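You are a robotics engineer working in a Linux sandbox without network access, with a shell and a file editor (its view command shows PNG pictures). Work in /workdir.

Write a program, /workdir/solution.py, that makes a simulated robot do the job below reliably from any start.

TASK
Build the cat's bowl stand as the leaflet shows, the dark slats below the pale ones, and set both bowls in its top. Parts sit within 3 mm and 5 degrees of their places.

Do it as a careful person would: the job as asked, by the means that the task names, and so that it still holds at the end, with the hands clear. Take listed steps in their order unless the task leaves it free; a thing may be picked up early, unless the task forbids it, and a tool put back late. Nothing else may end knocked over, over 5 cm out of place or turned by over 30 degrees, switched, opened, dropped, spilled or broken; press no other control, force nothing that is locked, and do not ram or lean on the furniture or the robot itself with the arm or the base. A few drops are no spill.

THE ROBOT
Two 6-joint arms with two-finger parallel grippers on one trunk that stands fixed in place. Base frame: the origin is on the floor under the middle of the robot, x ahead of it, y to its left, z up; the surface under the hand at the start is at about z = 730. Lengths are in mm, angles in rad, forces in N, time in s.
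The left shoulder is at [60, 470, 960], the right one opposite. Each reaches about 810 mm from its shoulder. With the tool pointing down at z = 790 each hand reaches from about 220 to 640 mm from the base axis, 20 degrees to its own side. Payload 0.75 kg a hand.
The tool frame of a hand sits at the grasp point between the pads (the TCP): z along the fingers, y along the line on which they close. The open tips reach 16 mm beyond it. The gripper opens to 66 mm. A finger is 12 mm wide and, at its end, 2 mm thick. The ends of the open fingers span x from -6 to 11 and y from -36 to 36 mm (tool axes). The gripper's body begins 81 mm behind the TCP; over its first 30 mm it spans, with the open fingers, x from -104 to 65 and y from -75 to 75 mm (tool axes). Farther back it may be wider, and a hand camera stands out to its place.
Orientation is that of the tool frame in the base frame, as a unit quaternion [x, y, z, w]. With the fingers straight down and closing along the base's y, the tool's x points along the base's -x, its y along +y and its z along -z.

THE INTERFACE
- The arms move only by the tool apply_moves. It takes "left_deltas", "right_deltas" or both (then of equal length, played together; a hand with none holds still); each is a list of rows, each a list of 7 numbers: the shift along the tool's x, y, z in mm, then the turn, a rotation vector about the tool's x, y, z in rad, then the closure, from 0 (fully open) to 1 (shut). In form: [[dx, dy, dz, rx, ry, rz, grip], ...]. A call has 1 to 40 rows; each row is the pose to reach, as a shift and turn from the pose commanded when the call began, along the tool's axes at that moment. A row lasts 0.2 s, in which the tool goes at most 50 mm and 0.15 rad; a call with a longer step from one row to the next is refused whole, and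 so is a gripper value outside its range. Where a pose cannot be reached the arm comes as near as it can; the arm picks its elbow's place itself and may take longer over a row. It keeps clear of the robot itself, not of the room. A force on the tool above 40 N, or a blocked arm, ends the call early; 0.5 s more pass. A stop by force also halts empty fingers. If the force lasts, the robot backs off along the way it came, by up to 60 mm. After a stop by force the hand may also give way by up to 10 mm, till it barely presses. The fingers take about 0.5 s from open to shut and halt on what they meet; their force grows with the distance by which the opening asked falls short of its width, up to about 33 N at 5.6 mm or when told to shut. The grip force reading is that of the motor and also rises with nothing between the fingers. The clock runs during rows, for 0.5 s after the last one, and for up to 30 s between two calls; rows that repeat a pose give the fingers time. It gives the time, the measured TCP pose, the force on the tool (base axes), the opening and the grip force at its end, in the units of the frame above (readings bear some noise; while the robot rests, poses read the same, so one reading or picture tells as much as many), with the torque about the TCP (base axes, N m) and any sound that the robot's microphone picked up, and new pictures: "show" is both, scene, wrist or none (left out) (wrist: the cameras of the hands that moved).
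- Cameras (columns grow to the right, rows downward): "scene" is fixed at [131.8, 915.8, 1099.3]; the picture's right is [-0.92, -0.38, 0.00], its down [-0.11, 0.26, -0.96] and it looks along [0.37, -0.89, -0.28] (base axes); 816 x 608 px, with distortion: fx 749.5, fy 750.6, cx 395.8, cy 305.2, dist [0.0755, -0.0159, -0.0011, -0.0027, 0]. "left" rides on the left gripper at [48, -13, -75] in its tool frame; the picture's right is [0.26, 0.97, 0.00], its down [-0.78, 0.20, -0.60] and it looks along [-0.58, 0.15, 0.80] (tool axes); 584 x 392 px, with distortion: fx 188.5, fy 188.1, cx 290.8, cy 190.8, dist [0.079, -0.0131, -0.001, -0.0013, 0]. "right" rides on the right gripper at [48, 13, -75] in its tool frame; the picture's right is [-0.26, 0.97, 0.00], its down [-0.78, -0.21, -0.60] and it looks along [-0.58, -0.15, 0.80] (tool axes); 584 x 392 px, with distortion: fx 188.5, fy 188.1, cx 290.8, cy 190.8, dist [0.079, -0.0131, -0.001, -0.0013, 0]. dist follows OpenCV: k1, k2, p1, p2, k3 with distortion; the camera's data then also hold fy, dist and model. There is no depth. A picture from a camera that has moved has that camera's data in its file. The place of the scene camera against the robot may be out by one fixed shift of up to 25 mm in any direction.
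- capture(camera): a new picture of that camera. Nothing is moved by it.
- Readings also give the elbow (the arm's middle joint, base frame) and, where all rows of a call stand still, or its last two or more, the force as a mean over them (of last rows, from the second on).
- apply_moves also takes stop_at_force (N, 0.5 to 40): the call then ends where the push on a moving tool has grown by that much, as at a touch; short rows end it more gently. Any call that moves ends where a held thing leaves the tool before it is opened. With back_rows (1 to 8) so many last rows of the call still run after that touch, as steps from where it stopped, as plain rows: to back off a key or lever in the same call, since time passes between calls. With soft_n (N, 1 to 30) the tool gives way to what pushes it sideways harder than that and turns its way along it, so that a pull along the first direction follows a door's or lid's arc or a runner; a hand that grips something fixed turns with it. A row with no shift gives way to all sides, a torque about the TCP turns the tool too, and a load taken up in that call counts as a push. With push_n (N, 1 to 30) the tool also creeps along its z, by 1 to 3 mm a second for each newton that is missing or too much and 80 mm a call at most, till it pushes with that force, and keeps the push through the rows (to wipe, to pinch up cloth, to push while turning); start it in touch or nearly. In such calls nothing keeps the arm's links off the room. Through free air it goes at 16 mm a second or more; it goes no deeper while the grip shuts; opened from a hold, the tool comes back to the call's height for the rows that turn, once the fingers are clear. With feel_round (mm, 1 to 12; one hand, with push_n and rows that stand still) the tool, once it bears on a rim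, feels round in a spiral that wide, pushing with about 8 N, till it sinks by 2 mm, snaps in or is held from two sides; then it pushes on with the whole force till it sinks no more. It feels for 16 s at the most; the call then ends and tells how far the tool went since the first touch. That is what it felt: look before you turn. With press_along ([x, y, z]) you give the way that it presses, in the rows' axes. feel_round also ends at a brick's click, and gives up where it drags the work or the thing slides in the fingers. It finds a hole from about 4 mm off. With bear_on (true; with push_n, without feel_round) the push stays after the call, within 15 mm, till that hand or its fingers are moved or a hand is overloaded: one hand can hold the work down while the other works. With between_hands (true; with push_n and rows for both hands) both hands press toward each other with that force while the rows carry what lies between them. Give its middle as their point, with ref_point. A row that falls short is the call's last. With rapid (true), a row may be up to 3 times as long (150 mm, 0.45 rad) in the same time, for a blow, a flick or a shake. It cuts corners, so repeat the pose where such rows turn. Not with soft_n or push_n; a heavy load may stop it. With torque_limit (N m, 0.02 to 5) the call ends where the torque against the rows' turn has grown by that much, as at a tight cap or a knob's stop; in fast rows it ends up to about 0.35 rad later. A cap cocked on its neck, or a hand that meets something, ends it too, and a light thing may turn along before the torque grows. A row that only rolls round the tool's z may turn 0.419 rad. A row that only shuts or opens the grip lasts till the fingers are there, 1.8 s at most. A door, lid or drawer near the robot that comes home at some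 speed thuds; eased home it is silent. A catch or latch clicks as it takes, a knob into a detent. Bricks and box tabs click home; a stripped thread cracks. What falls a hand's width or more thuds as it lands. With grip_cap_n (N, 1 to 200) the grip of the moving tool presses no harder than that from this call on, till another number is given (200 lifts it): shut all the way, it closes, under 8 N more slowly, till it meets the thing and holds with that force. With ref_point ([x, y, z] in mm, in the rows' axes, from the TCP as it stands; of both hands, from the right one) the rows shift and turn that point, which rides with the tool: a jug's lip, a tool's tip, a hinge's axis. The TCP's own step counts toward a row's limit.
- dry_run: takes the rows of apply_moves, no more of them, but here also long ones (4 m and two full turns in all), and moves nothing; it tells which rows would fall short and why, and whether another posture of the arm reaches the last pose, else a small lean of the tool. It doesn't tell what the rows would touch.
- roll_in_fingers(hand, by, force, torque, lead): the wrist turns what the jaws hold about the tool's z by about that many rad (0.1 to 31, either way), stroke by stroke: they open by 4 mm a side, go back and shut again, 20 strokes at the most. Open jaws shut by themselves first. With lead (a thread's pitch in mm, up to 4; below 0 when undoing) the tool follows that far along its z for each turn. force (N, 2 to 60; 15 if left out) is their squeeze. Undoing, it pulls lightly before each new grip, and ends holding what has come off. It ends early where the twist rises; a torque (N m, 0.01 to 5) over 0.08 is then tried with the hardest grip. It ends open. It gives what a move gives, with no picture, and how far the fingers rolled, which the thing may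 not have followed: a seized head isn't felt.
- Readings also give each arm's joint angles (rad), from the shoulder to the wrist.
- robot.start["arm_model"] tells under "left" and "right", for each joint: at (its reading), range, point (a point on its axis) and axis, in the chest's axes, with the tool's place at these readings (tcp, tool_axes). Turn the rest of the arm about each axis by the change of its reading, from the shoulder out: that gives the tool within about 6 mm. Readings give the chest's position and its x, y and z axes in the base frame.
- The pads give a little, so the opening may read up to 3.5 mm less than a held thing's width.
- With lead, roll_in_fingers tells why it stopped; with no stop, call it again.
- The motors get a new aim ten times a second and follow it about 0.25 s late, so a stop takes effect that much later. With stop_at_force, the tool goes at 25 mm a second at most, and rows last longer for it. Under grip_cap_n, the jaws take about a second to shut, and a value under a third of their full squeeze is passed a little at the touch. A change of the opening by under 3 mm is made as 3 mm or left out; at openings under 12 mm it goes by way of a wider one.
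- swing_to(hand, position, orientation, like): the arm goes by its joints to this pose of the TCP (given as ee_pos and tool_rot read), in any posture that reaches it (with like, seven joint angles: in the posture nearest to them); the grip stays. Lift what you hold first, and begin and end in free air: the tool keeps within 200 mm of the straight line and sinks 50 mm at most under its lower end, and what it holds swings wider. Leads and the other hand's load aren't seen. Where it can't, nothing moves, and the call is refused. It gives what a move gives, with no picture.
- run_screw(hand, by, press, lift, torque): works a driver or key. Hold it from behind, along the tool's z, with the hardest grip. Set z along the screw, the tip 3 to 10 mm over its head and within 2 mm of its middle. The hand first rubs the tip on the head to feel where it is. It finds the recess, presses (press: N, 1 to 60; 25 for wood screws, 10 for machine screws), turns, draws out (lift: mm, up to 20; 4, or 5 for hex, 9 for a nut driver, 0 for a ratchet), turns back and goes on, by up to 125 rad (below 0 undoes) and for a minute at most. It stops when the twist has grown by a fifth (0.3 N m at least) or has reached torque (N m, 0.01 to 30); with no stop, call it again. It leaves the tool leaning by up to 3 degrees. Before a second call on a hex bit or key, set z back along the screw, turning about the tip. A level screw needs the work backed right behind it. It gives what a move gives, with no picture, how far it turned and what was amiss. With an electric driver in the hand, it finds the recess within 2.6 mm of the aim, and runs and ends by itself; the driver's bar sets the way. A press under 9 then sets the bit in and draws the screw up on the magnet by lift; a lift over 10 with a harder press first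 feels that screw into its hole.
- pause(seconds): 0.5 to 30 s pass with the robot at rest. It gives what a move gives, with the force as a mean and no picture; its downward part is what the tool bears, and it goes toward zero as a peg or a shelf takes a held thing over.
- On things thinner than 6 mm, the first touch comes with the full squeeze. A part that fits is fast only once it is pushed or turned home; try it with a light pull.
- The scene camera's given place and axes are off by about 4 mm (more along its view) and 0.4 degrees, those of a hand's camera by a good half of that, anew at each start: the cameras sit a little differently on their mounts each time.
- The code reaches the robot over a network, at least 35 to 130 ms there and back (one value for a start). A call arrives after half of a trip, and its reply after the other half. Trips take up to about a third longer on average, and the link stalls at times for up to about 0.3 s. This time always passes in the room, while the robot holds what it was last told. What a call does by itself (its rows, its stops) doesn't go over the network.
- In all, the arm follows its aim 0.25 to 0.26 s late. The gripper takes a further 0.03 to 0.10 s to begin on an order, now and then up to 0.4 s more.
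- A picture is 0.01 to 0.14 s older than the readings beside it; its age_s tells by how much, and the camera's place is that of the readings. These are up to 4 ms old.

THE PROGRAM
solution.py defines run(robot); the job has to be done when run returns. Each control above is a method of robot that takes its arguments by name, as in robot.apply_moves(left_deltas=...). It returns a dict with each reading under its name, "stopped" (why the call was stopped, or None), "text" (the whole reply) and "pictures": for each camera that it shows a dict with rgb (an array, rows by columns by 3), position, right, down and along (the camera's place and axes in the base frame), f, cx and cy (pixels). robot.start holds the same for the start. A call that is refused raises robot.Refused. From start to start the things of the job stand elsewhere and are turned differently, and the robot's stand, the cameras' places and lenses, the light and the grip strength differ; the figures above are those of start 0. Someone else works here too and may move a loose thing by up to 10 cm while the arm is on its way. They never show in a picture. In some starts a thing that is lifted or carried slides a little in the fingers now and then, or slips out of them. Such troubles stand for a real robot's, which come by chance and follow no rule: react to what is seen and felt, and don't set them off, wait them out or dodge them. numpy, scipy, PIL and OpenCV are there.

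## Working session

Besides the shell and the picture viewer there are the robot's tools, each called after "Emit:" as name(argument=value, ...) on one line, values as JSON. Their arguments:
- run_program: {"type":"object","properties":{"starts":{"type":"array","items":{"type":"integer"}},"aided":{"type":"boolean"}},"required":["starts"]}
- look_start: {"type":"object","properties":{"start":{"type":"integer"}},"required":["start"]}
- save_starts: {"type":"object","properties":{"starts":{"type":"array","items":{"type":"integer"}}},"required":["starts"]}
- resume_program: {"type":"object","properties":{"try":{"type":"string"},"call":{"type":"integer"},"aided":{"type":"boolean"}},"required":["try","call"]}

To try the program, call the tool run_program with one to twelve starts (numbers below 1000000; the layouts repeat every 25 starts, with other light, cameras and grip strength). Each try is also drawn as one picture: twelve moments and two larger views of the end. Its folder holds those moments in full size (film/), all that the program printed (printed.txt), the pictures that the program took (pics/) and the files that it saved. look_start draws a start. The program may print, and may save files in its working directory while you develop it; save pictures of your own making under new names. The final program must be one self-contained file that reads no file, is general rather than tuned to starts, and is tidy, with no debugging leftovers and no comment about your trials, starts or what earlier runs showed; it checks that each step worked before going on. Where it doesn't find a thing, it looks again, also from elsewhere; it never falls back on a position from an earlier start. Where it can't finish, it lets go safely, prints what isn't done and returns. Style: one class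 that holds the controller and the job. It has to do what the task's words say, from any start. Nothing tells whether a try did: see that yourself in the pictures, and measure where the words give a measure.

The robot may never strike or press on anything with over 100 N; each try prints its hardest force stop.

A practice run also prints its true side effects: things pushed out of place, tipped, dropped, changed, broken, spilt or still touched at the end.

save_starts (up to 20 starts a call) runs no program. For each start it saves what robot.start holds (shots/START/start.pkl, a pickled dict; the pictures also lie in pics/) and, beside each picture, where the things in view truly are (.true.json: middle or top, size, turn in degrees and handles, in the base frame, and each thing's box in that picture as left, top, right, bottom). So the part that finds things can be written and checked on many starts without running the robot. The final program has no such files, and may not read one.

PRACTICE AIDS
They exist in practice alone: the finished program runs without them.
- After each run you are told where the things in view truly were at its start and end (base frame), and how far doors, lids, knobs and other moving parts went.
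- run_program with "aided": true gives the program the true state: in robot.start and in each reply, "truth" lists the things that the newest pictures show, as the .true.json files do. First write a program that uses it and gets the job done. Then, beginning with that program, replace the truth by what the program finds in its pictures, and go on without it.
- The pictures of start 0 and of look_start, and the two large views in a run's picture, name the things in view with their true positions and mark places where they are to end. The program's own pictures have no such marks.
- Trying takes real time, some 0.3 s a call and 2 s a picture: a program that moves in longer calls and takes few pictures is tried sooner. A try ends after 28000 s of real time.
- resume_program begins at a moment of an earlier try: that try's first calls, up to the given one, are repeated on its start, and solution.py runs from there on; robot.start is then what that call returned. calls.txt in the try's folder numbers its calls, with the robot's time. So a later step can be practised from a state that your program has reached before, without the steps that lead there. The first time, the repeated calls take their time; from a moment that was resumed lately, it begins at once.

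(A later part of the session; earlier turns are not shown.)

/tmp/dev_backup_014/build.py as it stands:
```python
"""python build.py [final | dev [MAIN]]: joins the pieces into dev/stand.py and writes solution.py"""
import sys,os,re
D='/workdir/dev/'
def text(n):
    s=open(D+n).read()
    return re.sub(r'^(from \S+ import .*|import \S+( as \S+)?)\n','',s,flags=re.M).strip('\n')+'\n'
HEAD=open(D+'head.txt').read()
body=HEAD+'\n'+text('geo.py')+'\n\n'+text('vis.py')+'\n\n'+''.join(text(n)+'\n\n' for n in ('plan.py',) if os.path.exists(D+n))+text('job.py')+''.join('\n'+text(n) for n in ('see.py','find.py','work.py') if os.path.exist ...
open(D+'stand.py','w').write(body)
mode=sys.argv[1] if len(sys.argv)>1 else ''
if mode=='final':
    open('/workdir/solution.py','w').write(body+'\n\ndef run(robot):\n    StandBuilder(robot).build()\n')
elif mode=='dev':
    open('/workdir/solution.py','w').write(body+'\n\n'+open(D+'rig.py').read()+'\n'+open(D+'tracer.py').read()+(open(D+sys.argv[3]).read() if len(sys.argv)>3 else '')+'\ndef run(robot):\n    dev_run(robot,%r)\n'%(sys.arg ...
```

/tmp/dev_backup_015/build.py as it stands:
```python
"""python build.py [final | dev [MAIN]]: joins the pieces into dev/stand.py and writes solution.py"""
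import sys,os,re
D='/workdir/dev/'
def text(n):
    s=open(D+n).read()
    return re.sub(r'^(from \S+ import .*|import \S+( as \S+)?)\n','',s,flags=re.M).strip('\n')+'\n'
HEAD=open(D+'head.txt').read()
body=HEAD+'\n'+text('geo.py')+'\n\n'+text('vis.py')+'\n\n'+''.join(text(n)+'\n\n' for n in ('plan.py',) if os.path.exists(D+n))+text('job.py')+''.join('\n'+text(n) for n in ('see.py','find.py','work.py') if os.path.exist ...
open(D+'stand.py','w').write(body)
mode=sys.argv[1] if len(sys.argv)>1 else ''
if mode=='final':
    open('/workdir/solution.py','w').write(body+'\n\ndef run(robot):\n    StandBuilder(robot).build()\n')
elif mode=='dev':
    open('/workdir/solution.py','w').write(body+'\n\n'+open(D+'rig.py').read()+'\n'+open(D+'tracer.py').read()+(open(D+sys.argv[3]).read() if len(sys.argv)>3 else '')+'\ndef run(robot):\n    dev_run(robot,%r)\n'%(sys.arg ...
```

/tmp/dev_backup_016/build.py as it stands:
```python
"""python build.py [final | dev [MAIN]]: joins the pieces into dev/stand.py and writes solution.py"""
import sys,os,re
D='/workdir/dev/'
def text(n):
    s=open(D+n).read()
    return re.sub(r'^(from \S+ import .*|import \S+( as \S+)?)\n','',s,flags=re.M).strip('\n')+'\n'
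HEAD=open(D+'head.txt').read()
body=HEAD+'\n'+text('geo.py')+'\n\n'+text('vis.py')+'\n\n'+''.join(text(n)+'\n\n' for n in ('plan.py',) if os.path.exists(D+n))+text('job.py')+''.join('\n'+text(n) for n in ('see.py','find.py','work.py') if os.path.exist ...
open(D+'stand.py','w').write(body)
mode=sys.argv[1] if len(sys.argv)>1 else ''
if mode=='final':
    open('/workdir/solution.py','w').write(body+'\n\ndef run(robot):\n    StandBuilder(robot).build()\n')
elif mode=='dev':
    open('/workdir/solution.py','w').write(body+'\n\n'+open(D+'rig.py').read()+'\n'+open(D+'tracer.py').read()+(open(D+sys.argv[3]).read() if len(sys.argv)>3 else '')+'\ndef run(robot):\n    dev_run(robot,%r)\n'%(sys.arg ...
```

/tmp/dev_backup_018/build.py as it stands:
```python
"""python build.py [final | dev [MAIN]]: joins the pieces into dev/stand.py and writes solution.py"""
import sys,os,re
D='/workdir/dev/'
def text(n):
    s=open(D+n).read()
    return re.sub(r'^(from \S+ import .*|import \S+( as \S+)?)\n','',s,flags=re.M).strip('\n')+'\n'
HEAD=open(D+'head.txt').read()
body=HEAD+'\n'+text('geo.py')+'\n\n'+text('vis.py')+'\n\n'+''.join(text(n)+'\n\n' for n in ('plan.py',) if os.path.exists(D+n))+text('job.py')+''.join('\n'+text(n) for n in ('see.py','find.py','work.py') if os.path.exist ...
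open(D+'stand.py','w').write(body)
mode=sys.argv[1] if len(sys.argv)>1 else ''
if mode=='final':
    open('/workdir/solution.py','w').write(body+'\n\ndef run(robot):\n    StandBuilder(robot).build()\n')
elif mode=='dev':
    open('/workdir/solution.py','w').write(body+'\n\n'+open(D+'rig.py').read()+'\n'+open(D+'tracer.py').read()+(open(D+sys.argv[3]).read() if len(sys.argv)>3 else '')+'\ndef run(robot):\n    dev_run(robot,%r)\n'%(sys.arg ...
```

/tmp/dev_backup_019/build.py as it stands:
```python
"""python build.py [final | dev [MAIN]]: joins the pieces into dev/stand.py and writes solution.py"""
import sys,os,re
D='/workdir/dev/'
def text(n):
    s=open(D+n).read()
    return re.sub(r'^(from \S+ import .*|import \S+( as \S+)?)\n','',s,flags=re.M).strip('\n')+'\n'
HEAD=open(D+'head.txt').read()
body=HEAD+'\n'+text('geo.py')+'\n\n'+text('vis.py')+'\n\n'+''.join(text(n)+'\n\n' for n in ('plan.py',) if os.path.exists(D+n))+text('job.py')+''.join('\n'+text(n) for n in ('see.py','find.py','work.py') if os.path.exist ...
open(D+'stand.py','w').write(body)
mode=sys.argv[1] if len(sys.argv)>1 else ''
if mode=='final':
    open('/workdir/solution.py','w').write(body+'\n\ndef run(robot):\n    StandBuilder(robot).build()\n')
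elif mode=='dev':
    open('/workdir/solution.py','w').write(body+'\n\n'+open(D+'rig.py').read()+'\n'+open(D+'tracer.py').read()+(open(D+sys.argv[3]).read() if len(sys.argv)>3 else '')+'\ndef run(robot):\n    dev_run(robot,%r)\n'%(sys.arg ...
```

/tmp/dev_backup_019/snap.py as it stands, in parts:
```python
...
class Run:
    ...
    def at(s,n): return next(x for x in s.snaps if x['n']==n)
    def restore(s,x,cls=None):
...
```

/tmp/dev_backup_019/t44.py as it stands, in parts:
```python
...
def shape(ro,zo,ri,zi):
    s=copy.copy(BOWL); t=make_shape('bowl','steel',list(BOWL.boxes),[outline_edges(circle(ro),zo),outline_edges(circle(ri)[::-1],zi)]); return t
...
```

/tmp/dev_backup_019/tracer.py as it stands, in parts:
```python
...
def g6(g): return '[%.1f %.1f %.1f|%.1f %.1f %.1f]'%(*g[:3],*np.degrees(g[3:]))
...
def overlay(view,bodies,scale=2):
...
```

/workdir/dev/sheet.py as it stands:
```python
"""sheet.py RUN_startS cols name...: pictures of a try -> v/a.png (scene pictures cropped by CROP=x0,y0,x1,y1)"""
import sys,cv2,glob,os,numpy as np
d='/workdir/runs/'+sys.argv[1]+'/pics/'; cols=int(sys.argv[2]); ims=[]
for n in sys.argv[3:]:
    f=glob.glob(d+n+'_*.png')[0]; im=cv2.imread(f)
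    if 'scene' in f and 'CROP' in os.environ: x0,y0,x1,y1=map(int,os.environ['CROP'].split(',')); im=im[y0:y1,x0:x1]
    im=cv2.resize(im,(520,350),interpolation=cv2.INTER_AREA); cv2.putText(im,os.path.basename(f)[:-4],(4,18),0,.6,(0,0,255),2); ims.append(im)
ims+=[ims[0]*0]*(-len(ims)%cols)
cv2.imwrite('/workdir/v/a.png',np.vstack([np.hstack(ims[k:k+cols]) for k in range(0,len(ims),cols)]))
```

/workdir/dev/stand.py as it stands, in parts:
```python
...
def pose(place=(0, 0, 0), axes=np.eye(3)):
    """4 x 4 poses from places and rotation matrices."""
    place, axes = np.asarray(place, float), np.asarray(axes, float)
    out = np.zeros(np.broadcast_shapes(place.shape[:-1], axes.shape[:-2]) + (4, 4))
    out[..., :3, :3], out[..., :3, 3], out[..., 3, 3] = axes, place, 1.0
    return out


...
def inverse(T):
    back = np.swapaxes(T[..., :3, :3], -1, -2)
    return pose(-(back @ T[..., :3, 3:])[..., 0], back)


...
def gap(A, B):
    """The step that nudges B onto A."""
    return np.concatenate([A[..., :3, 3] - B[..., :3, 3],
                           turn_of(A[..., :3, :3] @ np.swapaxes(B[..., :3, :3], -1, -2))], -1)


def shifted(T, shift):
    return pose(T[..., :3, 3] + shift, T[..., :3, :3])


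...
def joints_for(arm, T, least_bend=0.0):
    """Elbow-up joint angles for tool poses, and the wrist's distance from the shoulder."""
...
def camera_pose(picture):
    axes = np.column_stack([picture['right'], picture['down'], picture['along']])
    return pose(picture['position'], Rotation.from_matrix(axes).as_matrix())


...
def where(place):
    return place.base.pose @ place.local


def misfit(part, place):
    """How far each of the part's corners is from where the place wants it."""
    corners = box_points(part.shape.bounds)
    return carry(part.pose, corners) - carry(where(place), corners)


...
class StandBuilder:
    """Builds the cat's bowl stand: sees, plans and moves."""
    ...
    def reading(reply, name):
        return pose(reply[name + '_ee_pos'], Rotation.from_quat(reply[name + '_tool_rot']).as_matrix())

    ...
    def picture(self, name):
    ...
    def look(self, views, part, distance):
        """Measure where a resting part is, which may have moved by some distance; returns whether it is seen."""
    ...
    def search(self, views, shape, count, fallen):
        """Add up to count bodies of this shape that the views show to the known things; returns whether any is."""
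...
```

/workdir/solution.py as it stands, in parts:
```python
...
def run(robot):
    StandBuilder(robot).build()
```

View /workdir/v/a.png

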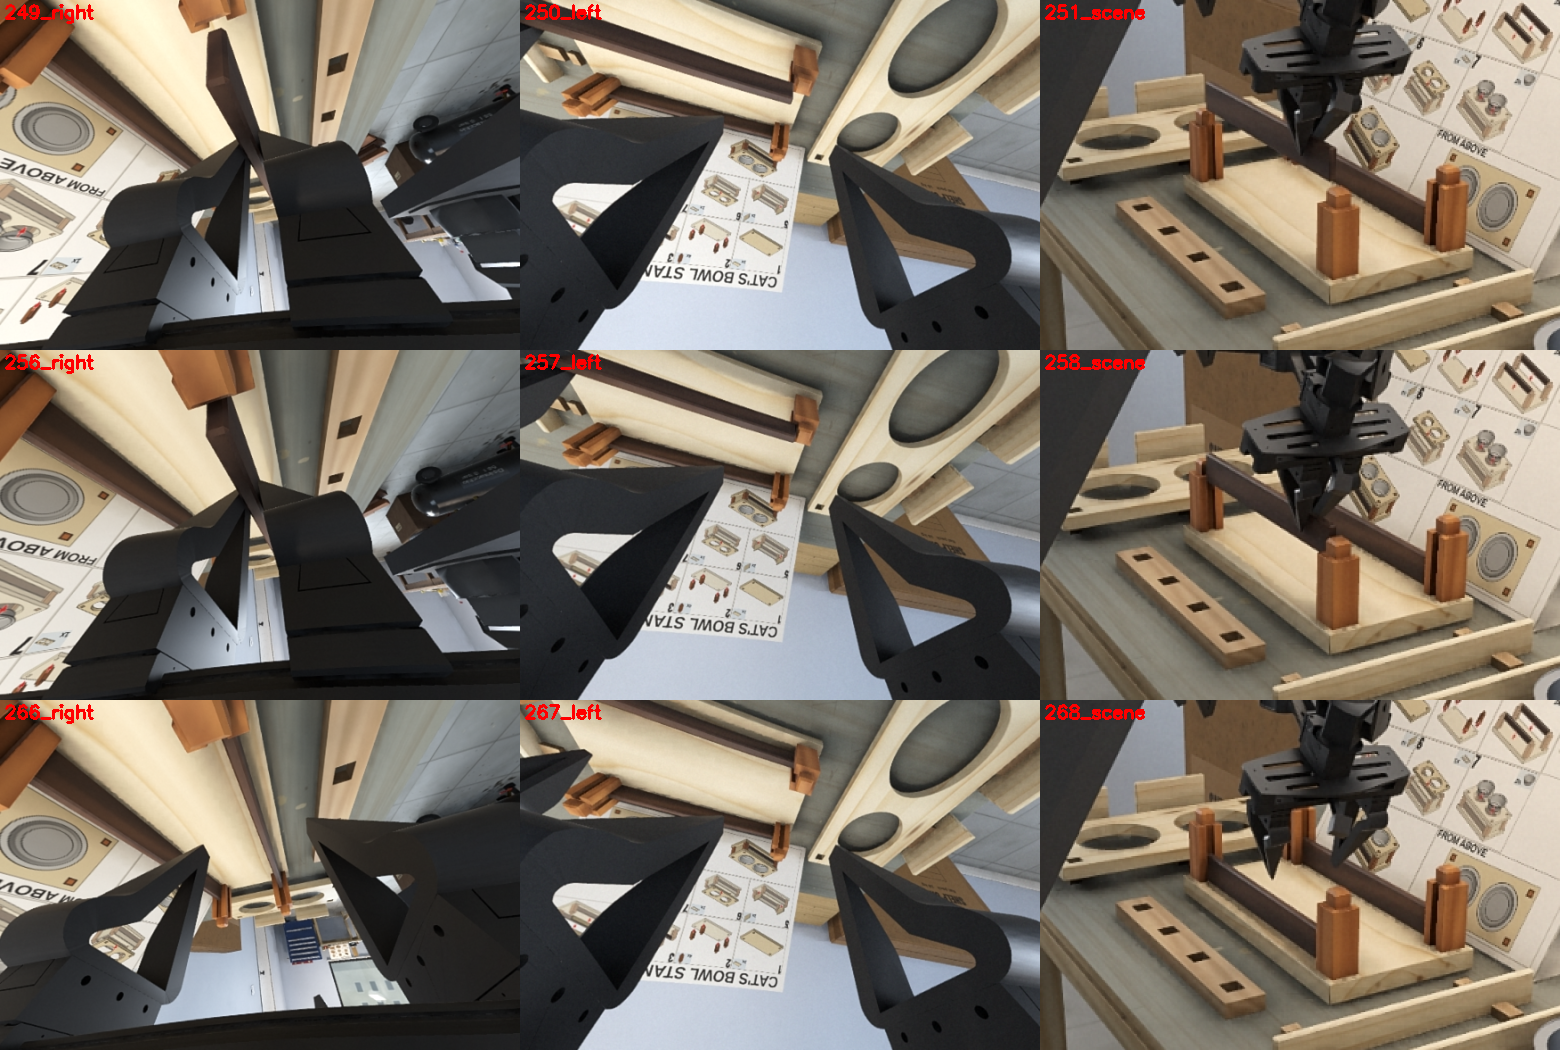

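```bash
cd /workdir/dev; CROP=200,150,590,430 python sheet.py 020_start106 3 271 273 276 279 283 286 287 289 290 292 293 304; python build.py dev build
```

```text
(no output)
```

View /workdir/v/a.png

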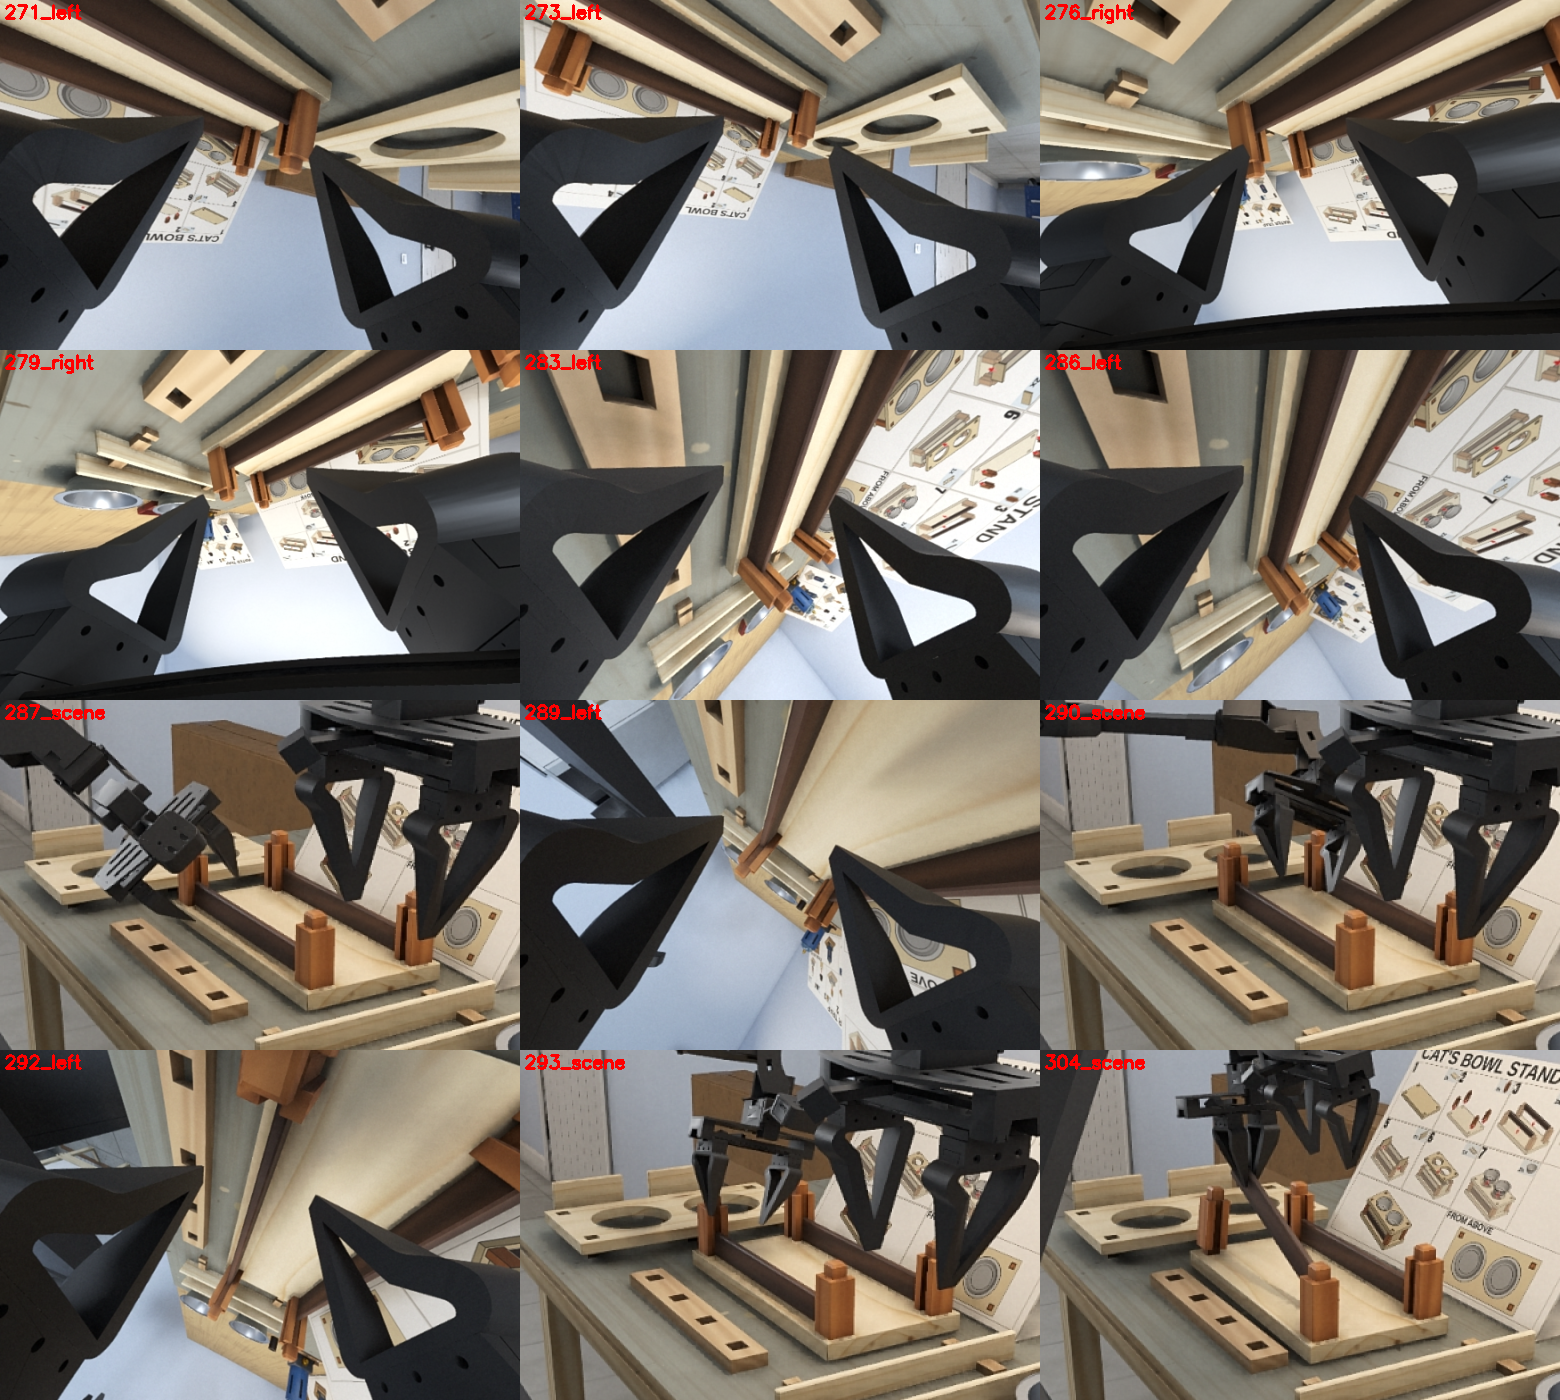

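Emit:
run_program(starts=[106], aided=true)

```text
start 106: the program ran to its end; ended at 877 s after 571 calls; force stops 0; side effects: none; picture: runs/021_start106/film.png
truly, at the start (base frame, mm): grooved leg middle [350.0, 176.0, 789.0], turned -160.0 degrees; grooved leg middle [449.0, 133.0, 789.0], turned 17.0 degrees; grooved leg middle [348.0, 100.0, 789.0], turned -180.0 degrees; grooved leg middle [441.0, -93.0, 789.0], turned 135.0 degrees; dark side slat middle [515.0, -138.0, 758.0], turned 0.0 degrees; dark side slat middle [515.0, -206.0, 758.0], turned 0.0 degrees; pale side slat middle [515.0, -172.0, 758.0], turned 0.0 degrees; pale side slat middle [515.0, -240.0, 758.0], turned 0.0 degrees; end panel middle [435.0, 480.0, 774.0], turned 0.0 degrees; end panel middle [575.0, 480.0, 774.0], turned 0.0 degrees; stand top middle [520.0, 360.0, 768.0], turned 0.0 degrees; cat bowl middle [440.0, -323.0, 763.0], turned -90.0 degrees; cat bowl middle [590.0, -323.0, 763.0], turned -90.0 degrees; stand plinth middle [560.0, 62.0, 753.0], turned -90.0 degrees; bowl stand job board middle [595.0, 62.0, 745.0], turned -90.0 degrees; bowl stand leaflet middle [766.0, 62.0, 875.0], turned -90.0 degrees
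truly, at the end (base frame, mm): grooved leg middle [500.0, 202.0, 797.0], turned -90.0 degrees; grooved leg middle [620.0, 202.0, 797.0], turned 180.0 degrees; grooved leg middle [620.0, -78.0, 797.0], turned 90.0 degrees; grooved leg middle [500.0, -78.0, 797.0], turned 0.0 degrees; dark side slat middle [500.0, 62.0, 781.0], turned 90.0 degrees; pale side slat middle [500.0, 62.0, 812.0], turned 90.0 degrees; end panel middle [560.0, -78.0, 797.0], turned 0.0 degrees; stand top middle [560.0, 62.0, 837.0], turned 90.0 degrees; cat bowl middle [561.0, 128.0, 828.0], turned 135.0 degrees; cat bowl middle [561.0, -3.0, 828.0], turned -103.0 degrees; scrap tray middle [612.0, -450.0, 741.0], turned -90.0 degrees; clogged filter middle [695.0, -450.0, 747.0], turned -90.0 degrees
The stand is built and both bowls are in it.
```

```bash
cd /workdir/dev; grep -n "PUT near dark slat" -A32 ../runs/021_start106/trace.txt | cut -c1-190; sed -n 36,62p tracer.py; sed -n 283,309p vis.py
```

```text
95:#223 PUT near dark slat [492.  82. 781.] h90/l25
96-#228   watch rls 0.95 n=[ 56 141  35] [-0.4 0.1 0.1|0.1 -0.3 -0.1] goal [0.9 -1.3 84.1|-0.0 -0.1 -0.2]
97-#229   low [0.6 -1.0 -0.0|-0.1 0.2 -0.5] F0 h 70.7..71.0
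98-#231   watch rl 0.96 n=[ 49 131] [0.5 -0.4 0.1|0.1 0.3 0.2] goal [1.6 -1.3 70.6|-0.3 0.2 -0.7]
99-#232   down [0.1 0.1 -0.5|-0.1 0.1 0.0] F1 h 55.0..55.6
100-#235   watch rls 0.93 n=[ 42 106  30] [0.0 0.0 -0.0|0.1 0.0 0.0] goal [0.1 0.1 55.3|-0.1 0.1 -0.0]
101-#236   down [-0.6 0.2 -1.5|0.0 0.1 -0.1] F1 h 34.4..34.7
102-#237   down [0.2 -0.3 -0.7|-0.1 -0.1 -0.0] F2 h 14.8..15.5
103-#238   down [0.4 0.0 -0.3|-0.2 -0.1 0.1] F0 h 8.4..9.2
104-#245   look rls 0.88 n=[76 23 33] [-0.1 -0.0 -0.3|-0.1 -0.3 -0.0] goal [-0.1 -0.1 -0.3|-0.1 -0.3 -0.1]
105-#245 PICK pale slat [ 509. -152.  758.] right [ -0. -70.   1.] h0/l0 cost 8.7 open 21 for rack
106-#249   look rs 0.88 n=[131  98] [0.2 -0.2 0.0|0.3 0.1 0.0]
107-#251   low [-0.7 -0.2 -0.4|0.2 0.1 0.3] F2 
108-#252   down [-0.5 -1.8 -0.5|-0.3 0.0 -0.3] F2 
109-#253   shut 7.0
110-#255   watch r 0.71 n=[70] [0.1 0.0 0.1|0.2 0.1 0.2]
111-#255 PUT rack [403.  10. 774.] h90/l0
112-#258   watch rs 0.84 n=[70 53] [0.1 -0.1 0.2|-0.2 0.2 0.1] goal [0.6 -2.4 24.4|-0.2 -0.1 -0.1]
113-#259   low [-1.0 -0.2 -0.5|-0.1 0.2 0.0] F1 h 6.0..6.7
114-#260   down [-0.5 -0.1 1.6|-0.1 0.2 0.1] F8 h -0.9..-0.2
115-#266   look rs 0.95 n=[106  59] [-0.4 -0.7 -0.1|-0.1 -0.3 0.1] goal [-0.4 -0.7 -0.1|-0.1 -0.3 0.1]
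116-#266 PICK pale slat [402.   9. 774.] left [ 0. 80.  1.] h-89/l50 cost 2.8 open 21 for far pale slat
117-#270   look ls 0.92 n=[86 62] [-0.2 -0.5 0.2|-0.1 -0.0 -0.0]
118-#272   low [2.0 -0.2 0.5|-0.1 -0.1 0.3] F2 
119-#273   down [1.2 -0.0 1.9|-0.0 -0.1 0.1] F2 
120-#274   shut 7.0
121-#276   watch l 0.88 n=[50] [-0.1 -0.0 0.1|-0.1 0.1 0.1]
122-#276 PUT far pale slat [612.  83. 813.] h-89/l50
123-#281   watch lrs 0.90 n=[ 50 141  53] [0.2 -0.3 0.2|0.0 0.1 0.2] goal [-0.4 1.5 53.5|-0.1 0.3 -0.1]
124-#282   low [0.4 0.6 1.2|0.0 0.0 0.1] F2 h 40.1..40.2
125-#284   watch lr 0.89 n=[ 39 134] [0.6 0.7 0.3|-0.5 0.3 -0.4] goal [1.1 0.5 39.3|0.3 0.0 0.7]
126-#285   down [-0.4 -0.9 0.3|-0.3 -0.0 -0.4] F2 h 24.1..25.4
127-#288   watch lrs 0.87 n=[ 13 111  47] [-1.8 -0.7 -2.1|0.6 -1.7 0.4] goal [-1.8 -0.5 27.5|-1.9 0.1 -1.0]
    def report(s,tag,views,part,g,pl):
        t='  %s %s %.2f n=%s %s'%(tag,''.join(v.arm.name[0] if v.arm else 's' for v in views),agreement(part),part.support[:,0].round().astype(int),g6(g))
        if s.goal is not None: t+=' goal '+g6(gap(part.pose,where(s.goal)))
        a=views[0].arm; bias=np.linalg.norm((s.seen_tool(a)-s.true_tool(a))[:3,3]) if a else 0
        if bias>1: t+=' bias %.1f'%bias
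        if np.abs(gap(s.plinth.pose,pl)[:3]).max()>.7: t+=' PLINTH '+g6(gap(s.plinth.pose,pl))
        for b in s.things:
            if b is not part and hasattr(b,'support') and b.support[:,0].sum()>50 and agreement(b)<.4: t+=' ?%s%s %.2f/%d'%(b.shape.name,b.pose[:2,3].round().astype(int),agreement(b),b.support[:,0].sum())
        s.p(t+s.err(views,part)); s.dump(views)
    def dump(s,views):
        if not s.save: return
        os.makedirs(s.out+'/ov',exist_ok=True)
        for v in views: cv2.imwrite(s.out+'/ov/%03d%s.jpg'%(v.n,v.arm.name[0] if v.arm else 's'),overlay(v,s.things),[cv2.IMWRITE_JPEG_QUALITY,85])
    def picture(s,name):
        v=super().picture(name); v.n=s.robot.n; v.arms={n:(a.q,a.opening) for n,a in s.arms.items()}; v.truth=s.robot.last.get('truth') or []
        for t in v.truth:
            if 'plinth' in t['name']: s.tp=t
        return v
    tp=None
    def err(s,views,part):
        key={'leg':'leg','dark slat':'dark','pale slat':'pale','end panel':'panel','top':'top','bowl':'bowl'}.get(part.shape.name)
        T=[t for v in views for t in v.truth if key and key in t['name']]
        if not T or not s.tp: return ''
        c=carry(part.pose,np.array([[0,0,-18*(part.shape is BOWL)]]))[0]-s.plinth.pose[:3,3]
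        R=spin(EZ,rad((s.tp['yaw']+180)%180-90)-turn_of(s.plinth.pose)[2])[:3,:3]
        d=min((R@c+np.array(s.tp['centre'])+[0,0,1.5]-t['centre'] for t in T),key=np.linalg.norm)
        return ' ERR%s'%d.round(1) if np.abs(d).max()>2.4 else ''

def find_steps(view, body, found, reach):
    """Add to each edge point the colour steps across it: how far off, and how strong."""
    offsets = np.arange(-reach - 2, reach + 2.1, 0.5)
    tangent = found.across[:, ::-1] * (1, -1) * np.minimum(found.size / 4, 1.4)[:, None]
    line = found.at[:, None] + offsets[:, None] * (found.across * found.zoom[:, None])[:, None]
    profile = sample(view.rgb, line[:, :, None] + np.array([-1, 0, 1])[:, None] * tangent[:, None, None]).mean(2)
    free = sample(view.free, line) > 0.99
    slope = np.zeros_like(profile)
    slope[:, 2:-2] = (profile[:, 4:] + profile[:, 3:-1] - profile[:, 1:-3] - profile[:, :-4]) / 3
    size = np.linalg.norm(slope, axis=2)
    before, here, after = size[:, 3:-5], size[:, 4:-4], size[:, 5:-3]
    inner, outer = profile[:, :-8], profile[:, 8:]
    strength = here / (0.12 * np.maximum(inner, outer).max(2) + 6)
    peak = (here > before) & (here >= after) & free[:, :-8] & free[:, 8:] & (strength > 0.3)
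    if body.shape.kind == 'pale':
        peak &= ~found.lit[:, None] | (slope[:, 4:-4].sum(2) < 0)
    if body.shape.kind == 'orange':
        peak &= (warmth(inner) > 0.2) & (found.rim[:, None] | (warmth(outer) > 0.2))
    strength = np.where(peak, np.tanh(strength / 1.5), 0)
    offset = offsets[4:-4] + 0.25 * (before - after) / np.minimum(before - 2 * here + after, -1e-6)
    best = np.argsort(-strength / (1 + np.abs(offsets[4:-4]) / reach), 1)[:, :4]
    found.offset = np.where(np.take_along_axis(peak, best, 1), np.take_along_axis(offset, best, 1), 0)
    found.strength = np.take_along_axis(strength, best, 1)
    return found
```

```bash
cd /workdir/dev; python - <<'EOF'
import glob,re,numpy as np
R={}
for f in sorted(glob.glob('../runs/0[12][6-91]_*/trace.txt')):
    if '011' in f: continue
    goal=None
    for l in open(f):
        m=re.search(r'PUT (\D+) \[',l)
        if m: goal=m[1]
        if 'PICK' in l: goal=None
        m=re.search(r' look (\w+) ([\d.]+) .* goal \[(.*?)\|(.*?)\]',l)
        if m and goal and goal!='rack':
            k=' '.join(goal.split()[-2:]) if 'slat' in goal else goal.split()[-1]
            g=np.array((m[3]+' '+m[4]).split(),float); R.setdefault(k,[]).append(np.r_[g,float(m[2])])
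            if (np.abs(g[:3])>(3,3,1.6)).any() and k!='bowl': print(f[8:20],goal,l.strip()[:150])
for k,v in R.items(): v=np.array(v); print(k,len(v),v.mean(0).round(2),v.std(0).round(2))
EOF
```

```text
016_start47/ far right leg #157   look ls 0.79 n=[155  84] [5.5 0.8 9.8|-0.6 9.8 -0.3] goal [6.5 0.7 9.9|-0.6 9.8 -0.1]
016_start47/ far right leg #167   look llrrs 0.84 n=[175 106 157 101  60] [0.1 -0.0 -0.2|-0.1 -0.0 0.4] goal [7.2 0.7 9.7|-0.7 9.8 0.4]
019_start53/ far dark slat #296   look lrs 0.81 n=[58 38 51] [-1.4 4.6 1.0|-0.3 4.5 -0.1] goal [-1.5 4.6 1.0|-0.3 4.5 -0.1] ERR[-1.5  4.6  0.5]
leg 146 [ 0.17 -0.07  0.33  0.06 -0.01  2.45  0.82] [ 0.86  0.27  1.13  0.23  1.17 23.41  0.05]
dark slat 59 [-0.08  0.06  0.04 -0.06  0.11 -0.09  0.86] [0.33 0.64 0.32 0.11 0.65 0.09 0.03]
pale slat 54 [ 0.04 -0.02 -0.4   0.   -0.48  0.01  0.83] [0.29 0.71 0.24 0.08 0.45 0.11 0.08]
panel 53 [ 0.29  0.02  0.34 -0.02  0.19 -0.01  0.77] [0.42 0.29 0.25 0.14 0.28 0.21 0.04]
top 25 [ 0.08  0.12 -0.36 -0.01  0.14 -0.01  0.88] [0.2  0.29 0.21 0.04 0.05 0.08 0.03]
bowl 50 [ 0.01 -0.28  0.31 -0.02 -0.36  0.    0.9 ] [1.17 0.97 0.38 0.43 0.42 0.08 0.03]
```

```bash
cd /workdir/dev; export OMP_NUM_THREADS=1 OPENBLAS_NUM_THREADS=1; cat t9.py; sed -n 1,44p rig.py
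```

```text
import sys,time; sys.path.insert(0,'/workdir/dev')
from dbg import *
from rig import *
def replay(d,main='survey',cls=StandBuilder,stop=None):
    b=cls(Replay(d,stop))
    try: getattr(b,main)()
    except End as e: print('end',e)
    return b
if __name__=='__main__':
    b=replay('runs/007_start14')
    sheet([draw(v,[b.plinth],1,(0,0,584,290)) for v in b.views[9:]],3)
"""Development wrapper: logs calls and replies (pictures as PNG bytes), and replays them."""
import pickle, copy, cv2, numpy as np
def pack(r):
    r=dict(r)
    if r.get('pictures'):
        r['pictures']={k:{**p,'rgb':cv2.imencode('.png',np.asarray(p['rgb']),[cv2.IMWRITE_PNG_COMPRESSION,1])[1].tobytes()} for k,p in r['pictures'].items()}
    return r
def unpack(r):
    r=dict(r)
    if r.get('pictures'):
        r['pictures']={k:{**p,'rgb':cv2.imdecode(np.frombuffer(p['rgb'],np.uint8),1)} for k,p in r['pictures'].items()}
    return r
class Logged:
    def __init__(s,robot):
        s._r=robot; s.start=robot.start; s.Refused=robot.Refused; s._f=open('calls.pkl','wb'); s.n=0; s.last=robot.start
        pickle.dump(('start',{},pack(robot.start)),s._f)
    def __getattr__(s,name):
        def call(**k):
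            try: r=getattr(s._r,name)(**k)
            except s.Refused as e:
                pickle.dump((name,k,str(e)),s._f); s._f.flush(); raise
            s.n+=1; s.last=r
            pickle.dump((name,k,pack(r)),s._f); s._f.flush(); return r
        return call
def read_log(d):
    L=[]
    with open(d+'/calls.pkl','rb') as f:
        while True:
            try: L.append(pickle.load(f))
            except EOFError: return L
class End(BaseException): pass
class Replay:
    class Refused(Exception): pass
    def __init__(s,d,stop=None):
        s.L=read_log(d); s.start=unpack(s.L[0][2]); s.n=0; s.stop=stop; s.last=s.start
    def __getattr__(s,name):
        def call(**k):
            if s.n+1>=len(s.L) or s.n==s.stop: raise End()
            s.n+=1; nm,kk,r=s.L[s.n]
            if nm!=name or (name=='capture' and kk!=k): raise End(f'diverged at {s.n}: {nm} vs {name}')
            if isinstance(r,str): raise s.Refused(r)
            s.last=r
            return unpack(r)
        return call
```

```bash
cd /workdir/dev; export OMP_NUM_THREADS=1 OPENBLAS_NUM_THREADS=1; cat > foreign.py <<'EOF'
"""views from the pics of an unlogged try, with the state of a logged try of the same start"""
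from snap import *
import json,cv2
class Foreign:
    def __init__(s,run,name):
        s.run,s.d=run,'/workdir/runs/'+name+'/pics/'; s.cal={}; s.last={}; s.n=0
        for h in ('left','right'):
            P=[(StandBuilder.reading(run.R.L[i-1][2] if h+'_ee_pos' in run.R.L[i-1][2] else next(x[2] for x in run.R.L[i::-1] if h+'_ee_pos' in x[2]),h),camera_pose(r['pictures'][h])) for i,(n,k,r) in enumerate(run.R.L) if n=='capture' and k['camera']==h]
            A=np.vstack([np.hstack([t[:3,:3],np.eye(3)]) for t,c in P]); x=np.linalg.lstsq(A,np.concatenate([c[:3,3]-t[:3,3] for t,c in P]),rcond=None)[0]
            s.cal[h]=(pose(x[:3],Rotation.from_matrix([t[:3,:3].T@c[:3,:3] for t,c in P]).mean().as_matrix()),x[3:])
    def load(s,n):
        f=glob.glob(s.d+'%03d_*.json'%n)[0]; p=json.load(open(f)); p['rgb']=cv2.imread(f[:-4]+'png')[...,::-1]; return f[len(s.d)+4:-5],p
    def capture(s,camera): return {'pictures':{camera:s.p}}
    def views(s,b,ns,opening=None):
        b.robot=s; out=[]; L=[s.load(n) for n in ns]
        def place(name,p):
            if name!='scene':
                m,o=s.cal[name]; a=b.arms[name]; a.q=joints_for(a,shifted(camera_pose(p),-o)@inverse(m))[0]; a.opening=(opening or {}).get(name,65.9)
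        for name,p in L[::-1]: place(name,p)
        for n,(name,p) in zip(ns,L):
            place(name,p); s.p=p; s.n=n; out.append(b.picture(name))
        return out
EOF
cat > t57.py <<'EOF'
from foreign import *
r=Run('021_start106'); F=Foreign(r,'020_start106')
b,views,part=r.restore(r.at(245)); b.tp=None
V=F.views(b,[266,267,268]); print(g6(gap(part.pose,where(b.goal))))
b.look(V,part,5); print(misfit(part,b.goal).round(1)); ims=[overlay(v,[part],1) for v in V[:2]]
V=F.views(b,[271,273,276,279,280]); b.look(V,part,12); print(np.abs(misfit(part,b.goal)).max(0).round(1))
cv2.imwrite('/workdir/v/a.png',np.vstack([np.hstack(ims),np.hstack([overlay(v,[part],1) for v in V[:2]]),np.hstack([overlay(v,[part],1) for v in V[2:4]])]))
EOF
python t57.py
```

```text
[0.0 0.0 0.0|0.0 0.0 0.0]
#268   look rls 0.83 n=[78 78 34] [0.1 -0.0 -0.3|-0.1 0.2 -0.2] goal [-0.2 -0.1 -0.3|-0.1 0.2 -0.2]
[[-0.6 -0.1 -0. ]
 [-0.5 -0.1 -0. ]
 [-0.6 -0.2 -0. ]
 [-0.5 -0.1 -0. ]
 [ 0.2 -0.1 -0.5]
 [ 0.3 -0.1 -0.5]
 [ 0.2 -0.2 -0.5]
 [ 0.3 -0.1 -0.5]]
#280   look llrrs 0.96 n=[ 96  33 131   0  35] [0.1 0.1 -0.1|-0.0 -0.4 0.1] goal [-0.1 0.1 -0.4|-0.1 -0.2 -0.1]
[0.5 0.1 0.7]
```

```bash
cd /workdir/dev; export OMP_NUM_THREADS=1 OPENBLAS_NUM_THREADS=1; cat > t58.py <<'EOF'
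from foreign import *
r=Run('021_start106'); F=Foreign(r,'020_start106'); rng=np.random.default_rng(int(sys.argv[1]))
for k in range(12):
    b,views,part=r.restore(r.at(245)); b.tp=None
    for a in b.arms.values(): a.errors=a.errors+rng.multivariate_normal(np.zeros(15),a.doubt)
    part.pose=where(b.goal)@part.shape.twins[rng.integers(4)]
    V=F.views(b,[266,267,268]); b.look(V,part,5)
    V=F.views(b,[271,273,276,279,280]); b.look(V,part,12)
EOF
python t58.py 1 > /tmp/a.txt & python t58.py 2 > /tmp/b.txt; wait; cat /tmp/a.txt /tmp/b.txt | sed 's/n=\[[^]]*\]//' | cut -c1-130
```

```text
#268   look rls 0.84  [0.1 -0.0 -0.3|-0.1 0.3 -0.1] goal [-0.2 -0.1 -0.3|179.9 1.0 -0.3]
#280   look llrrs 0.96  [0.2 0.2 -0.2|0.0 -0.4 0.1] goal [-0.0 0.2 -0.5|179.9 1.2 0.4]
#268   look rls 0.83  [0.2 -0.0 -0.3|-0.1 0.2 -0.1] goal [-0.2 -0.0 -0.3|-0.1 0.2 -0.2]
#280   look llrrs 0.96  [0.4 0.4 -0.3|0.1 -0.3 0.1] goal [0.1 0.5 -0.6|-0.0 -0.1 -0.0]
#268   look rls 0.84  [0.1 -0.0 -0.3|-0.1 0.3 -0.1] goal [-0.2 -0.2 -0.3|1.1 -179.7 -0.1]
#280   GUESS merit was 105.5 [0.3 1.3 -0.1|0.4 -0.7 0.5]
#280   look llrrs 0.95  [0.4 1.2 -0.3|0.3 -0.4 0.5] goal [0.1 1.1 -0.6|-1.9 179.9 0.6]
#268   look rls 0.83  [0.1 -0.0 -0.3|-0.1 0.2 -0.2] goal [-0.2 -0.1 -0.3|179.9 1.0 -0.2]
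#280   look llrrs 0.95  [0.3 0.3 -0.2|0.0 -0.4 0.1] goal [0.0 0.3 -0.5|179.9 1.2 0.4]
#268   look rls 0.84  [0.1 -0.0 -0.3|-0.1 0.2 -0.2] goal [-0.2 -0.1 -0.3|1.0 -179.8 -0.1]
#280   look llrrs 0.96  [0.0 -0.1 0.0|-0.1 -0.4 0.0] goal [-0.3 -0.0 -0.2|-1.1 179.8 -0.0]
#268   GUESS merit was 65.7 [-3.0 18.4 -1.3|-0.2 16.0 0.1]
#268   look rls 0.87  [-2.7 18.4 -1.6|-0.3 16.3 -0.0] goal [-3.2 18.3 -1.6|25.3 0.3 178.1]
#280   GUESS merit was 39.2 [-6.3 -1.7 5.2|0.1 32.8 0.9]
#280   look llrrs 0.84  [-6.9 -2.1 6.2|0.1 33.0 0.9] goal [-10.1 16.4 4.5|-74.6 -0.3 -163.0]
#268   look rls 0.83  [0.1 -0.0 -0.3|-0.1 0.2 -0.2] goal [-0.2 -0.3 -0.3|0.1 -0.1 179.8]
#280   look llrrs 0.95  [-0.1 -0.1 -0.0|-0.1 -0.4 0.1] goal [-0.3 -0.2 -0.3|-0.6 0.0 179.9]
#268   look rls 0.83  [0.1 -0.0 -0.3|-0.1 0.2 -0.2] goal [-0.2 -0.1 -0.3|-0.1 0.2 -0.2]
#280   look llrrs 0.95  [0.2 0.2 -0.2|0.0 -0.4 0.1] goal [-0.1 0.2 -0.5|-0.1 -0.2 -0.1]
#268   look rls 0.84  [0.2 -0.0 -0.3|-0.1 0.2 -0.2] goal [-0.2 -0.2 -0.3|-0.1 0.2 -0.2]
#280   look llrrs 0.96  [0.1 -0.1 -0.1|-0.0 -0.4 0.0] goal [-0.2 -0.1 -0.3|-0.2 -0.2 -0.1]
#268   look rls 0.84  [0.1 -0.0 -0.3|-0.1 0.2 -0.1] goal [-0.2 -0.1 -0.3|-0.1 0.2 -0.2]
#280   look llrrs 0.96  [0.3 0.3 -0.3|0.0 -0.3 0.1] goal [0.0 0.4 -0.5|-0.1 -0.1 -0.1]
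#268   look rls 0.84  [0.2 -0.0 -0.3|-0.1 0.1 -0.2] goal [-0.2 -0.1 -0.2|-0.1 0.1 -0.2]
#280   look llrrs 0.94  [-0.4 -0.4 0.2|-0.1 0.1 -0.1] goal [-0.8 -0.4 -0.0|-0.2 0.2 -0.3]
#268   look rls 0.84  [0.1 -0.0 -0.2|-0.1 0.2 -0.1] goal [-0.2 -0.2 -0.2|1.1 -179.8 -0.1]
#280   look llrrs 0.95  [-0.5 -0.4 0.2|-0.1 0.0 -0.1] goal [-0.8 -0.6 -0.0|1.0 -179.8 0.1]
#268   look rls 0.84  [0.2 -0.0 -0.3|-0.1 0.2 -0.2] goal [-0.2 -0.0 -0.3|0.1 -0.1 179.8]
#280   look llrrs 0.96  [0.3 0.2 -0.2|0.0 -0.3 0.1] goal [-0.0 0.3 -0.5|-0.4 -0.1 179.9]
#268   look rls 0.84  [0.2 -0.1 -0.2|-0.1 0.2 -0.1] goal [-0.2 -0.1 -0.2|-0.1 0.2 -0.2]
#280   GUESS merit was 105.7 [0.4 -0.3 -0.1|0.2 -0.6 0.3]
#280   look llrrs 0.96  [-0.0 -0.7 0.0|0.1 -0.5 0.2] goal [-0.4 -0.7 -0.2|-0.0 -0.3 0.0]
#268   look rls 0.83  [0.1 -0.0 -0.3|-0.1 0.3 -0.2] goal [-0.2 -0.1 -0.3|-0.1 0.3 -0.2]
#280   look llrrs 0.95  [0.2 0.2 -0.1|-0.0 -0.4 0.1] goal [-0.1 0.1 -0.4|-0.1 -0.2 -0.1]
#268   look rls 0.84  [0.2 -0.0 -0.2|-0.1 0.2 -0.1] goal [-0.2 -0.1 -0.2|-0.1 0.2 -0.2]
#280   GUESS merit was 140.1 [-0.1 -0.8 0.1|0.1 -0.0 0.2]
#280   look llrrs 0.94  [-0.3 -0.9 0.1|0.1 -0.2 0.2] goal [-0.6 -0.9 -0.1|-0.0 -0.0 0.0]
#268   look rls 0.84  [0.2 -0.0 -0.2|-0.1 0.2 -0.1] goal [-0.2 -0.1 -0.2|1.1 -179.8 -0.1]
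#280   look llrrs 0.96  [0.2 0.2 -0.1|-0.0 -0.3 0.1] goal [-0.1 0.2 -0.4|-1.2 179.8 0.1]
#268   GUESS merit was 65.1 [-3.0 22.9 -1.4|-0.2 15.8 0.1]
#268   look rls 0.87  [-2.7 22.9 -1.7|-0.4 15.9 -0.1] goal [-3.2 22.8 -1.7|178.0 1.2 -24.7]
#280   GUESS merit was 36.7 [-6.7 -7.6 5.4|-0.1 33.2 0.2]
#280   look llrrs 0.84  [-7.4 -8.3 6.6|-0.0 34.0 0.4] goal [-10.7 14.7 4.9|163.1 1.9 -75.7]
#268   GUESS merit was 61.0 [-3.1 23.0 -1.2|-0.1 15.7 0.2]
#268   look rls 0.87  [-2.8 22.6 -1.6|-0.2 16.0 -0.0] goal [-3.3 22.5 -1.6|-0.2 16.0 -0.0]
#280   GUESS merit was 36.7 [-4.9 -3.3 4.1|-1.4 29.7 -2.3]
#280   look llrrs 0.83  [-5.4 -3.1 5.1|-1.1 30.2 -1.9] goal [-8.8 19.6 3.6|-1.1 46.2 -2.1]
#268   look rls 0.83  [0.1 -0.0 -0.3|-0.1 0.2 -0.2] goal [-0.2 -0.0 -0.3|0.2 -0.1 179.8]
#280   look llrrs 0.96  [0.3 0.3 -0.3|0.0 -0.4 0.1] goal [0.1 0.5 -0.6|-0.4 -0.1 179.9]
#268   look rls 0.84  [0.2 -0.0 -0.3|-0.1 0.3 -0.1] goal [-0.2 -0.2 -0.3|179.9 1.1 -0.3]
#280   look llrrs 0.95  [0.1 -0.0 -0.1|-0.0 -0.5 0.0] goal [-0.1 -0.1 -0.4|179.9 1.2 0.4]
#268   look rls 0.84  [0.2 -0.1 -0.3|-0.1 0.1 -0.1] goal [-0.2 -0.1 -0.3|-0.1 0.1 -0.2]
#280   look llrrs 0.96  [0.2 0.1 -0.2|-0.0 -0.4 0.1] goal [-0.1 0.1 -0.4|-0.1 -0.3 -0.1]
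#268   look rls 0.83  [0.2 -0.0 -0.3|-0.1 0.3 -0.1] goal [-0.2 -0.2 -0.3|0.3 -0.1 179.8]
#280   look llrrs 0.96  [0.3 0.3 -0.2|0.0 -0.4 0.1] goal [0.1 0.2 -0.5|-0.5 -0.2 179.9]
#268   look rls 0.84  [0.2 -0.0 -0.3|-0.1 0.3 -0.1] goal [-0.2 -0.1 -0.3|0.2 -0.1 179.8]
#280   look llrrs 0.96  [0.3 0.2 -0.1|0.0 -0.4 0.1] goal [-0.1 0.2 -0.4|-0.4 -0.1 179.9]
```

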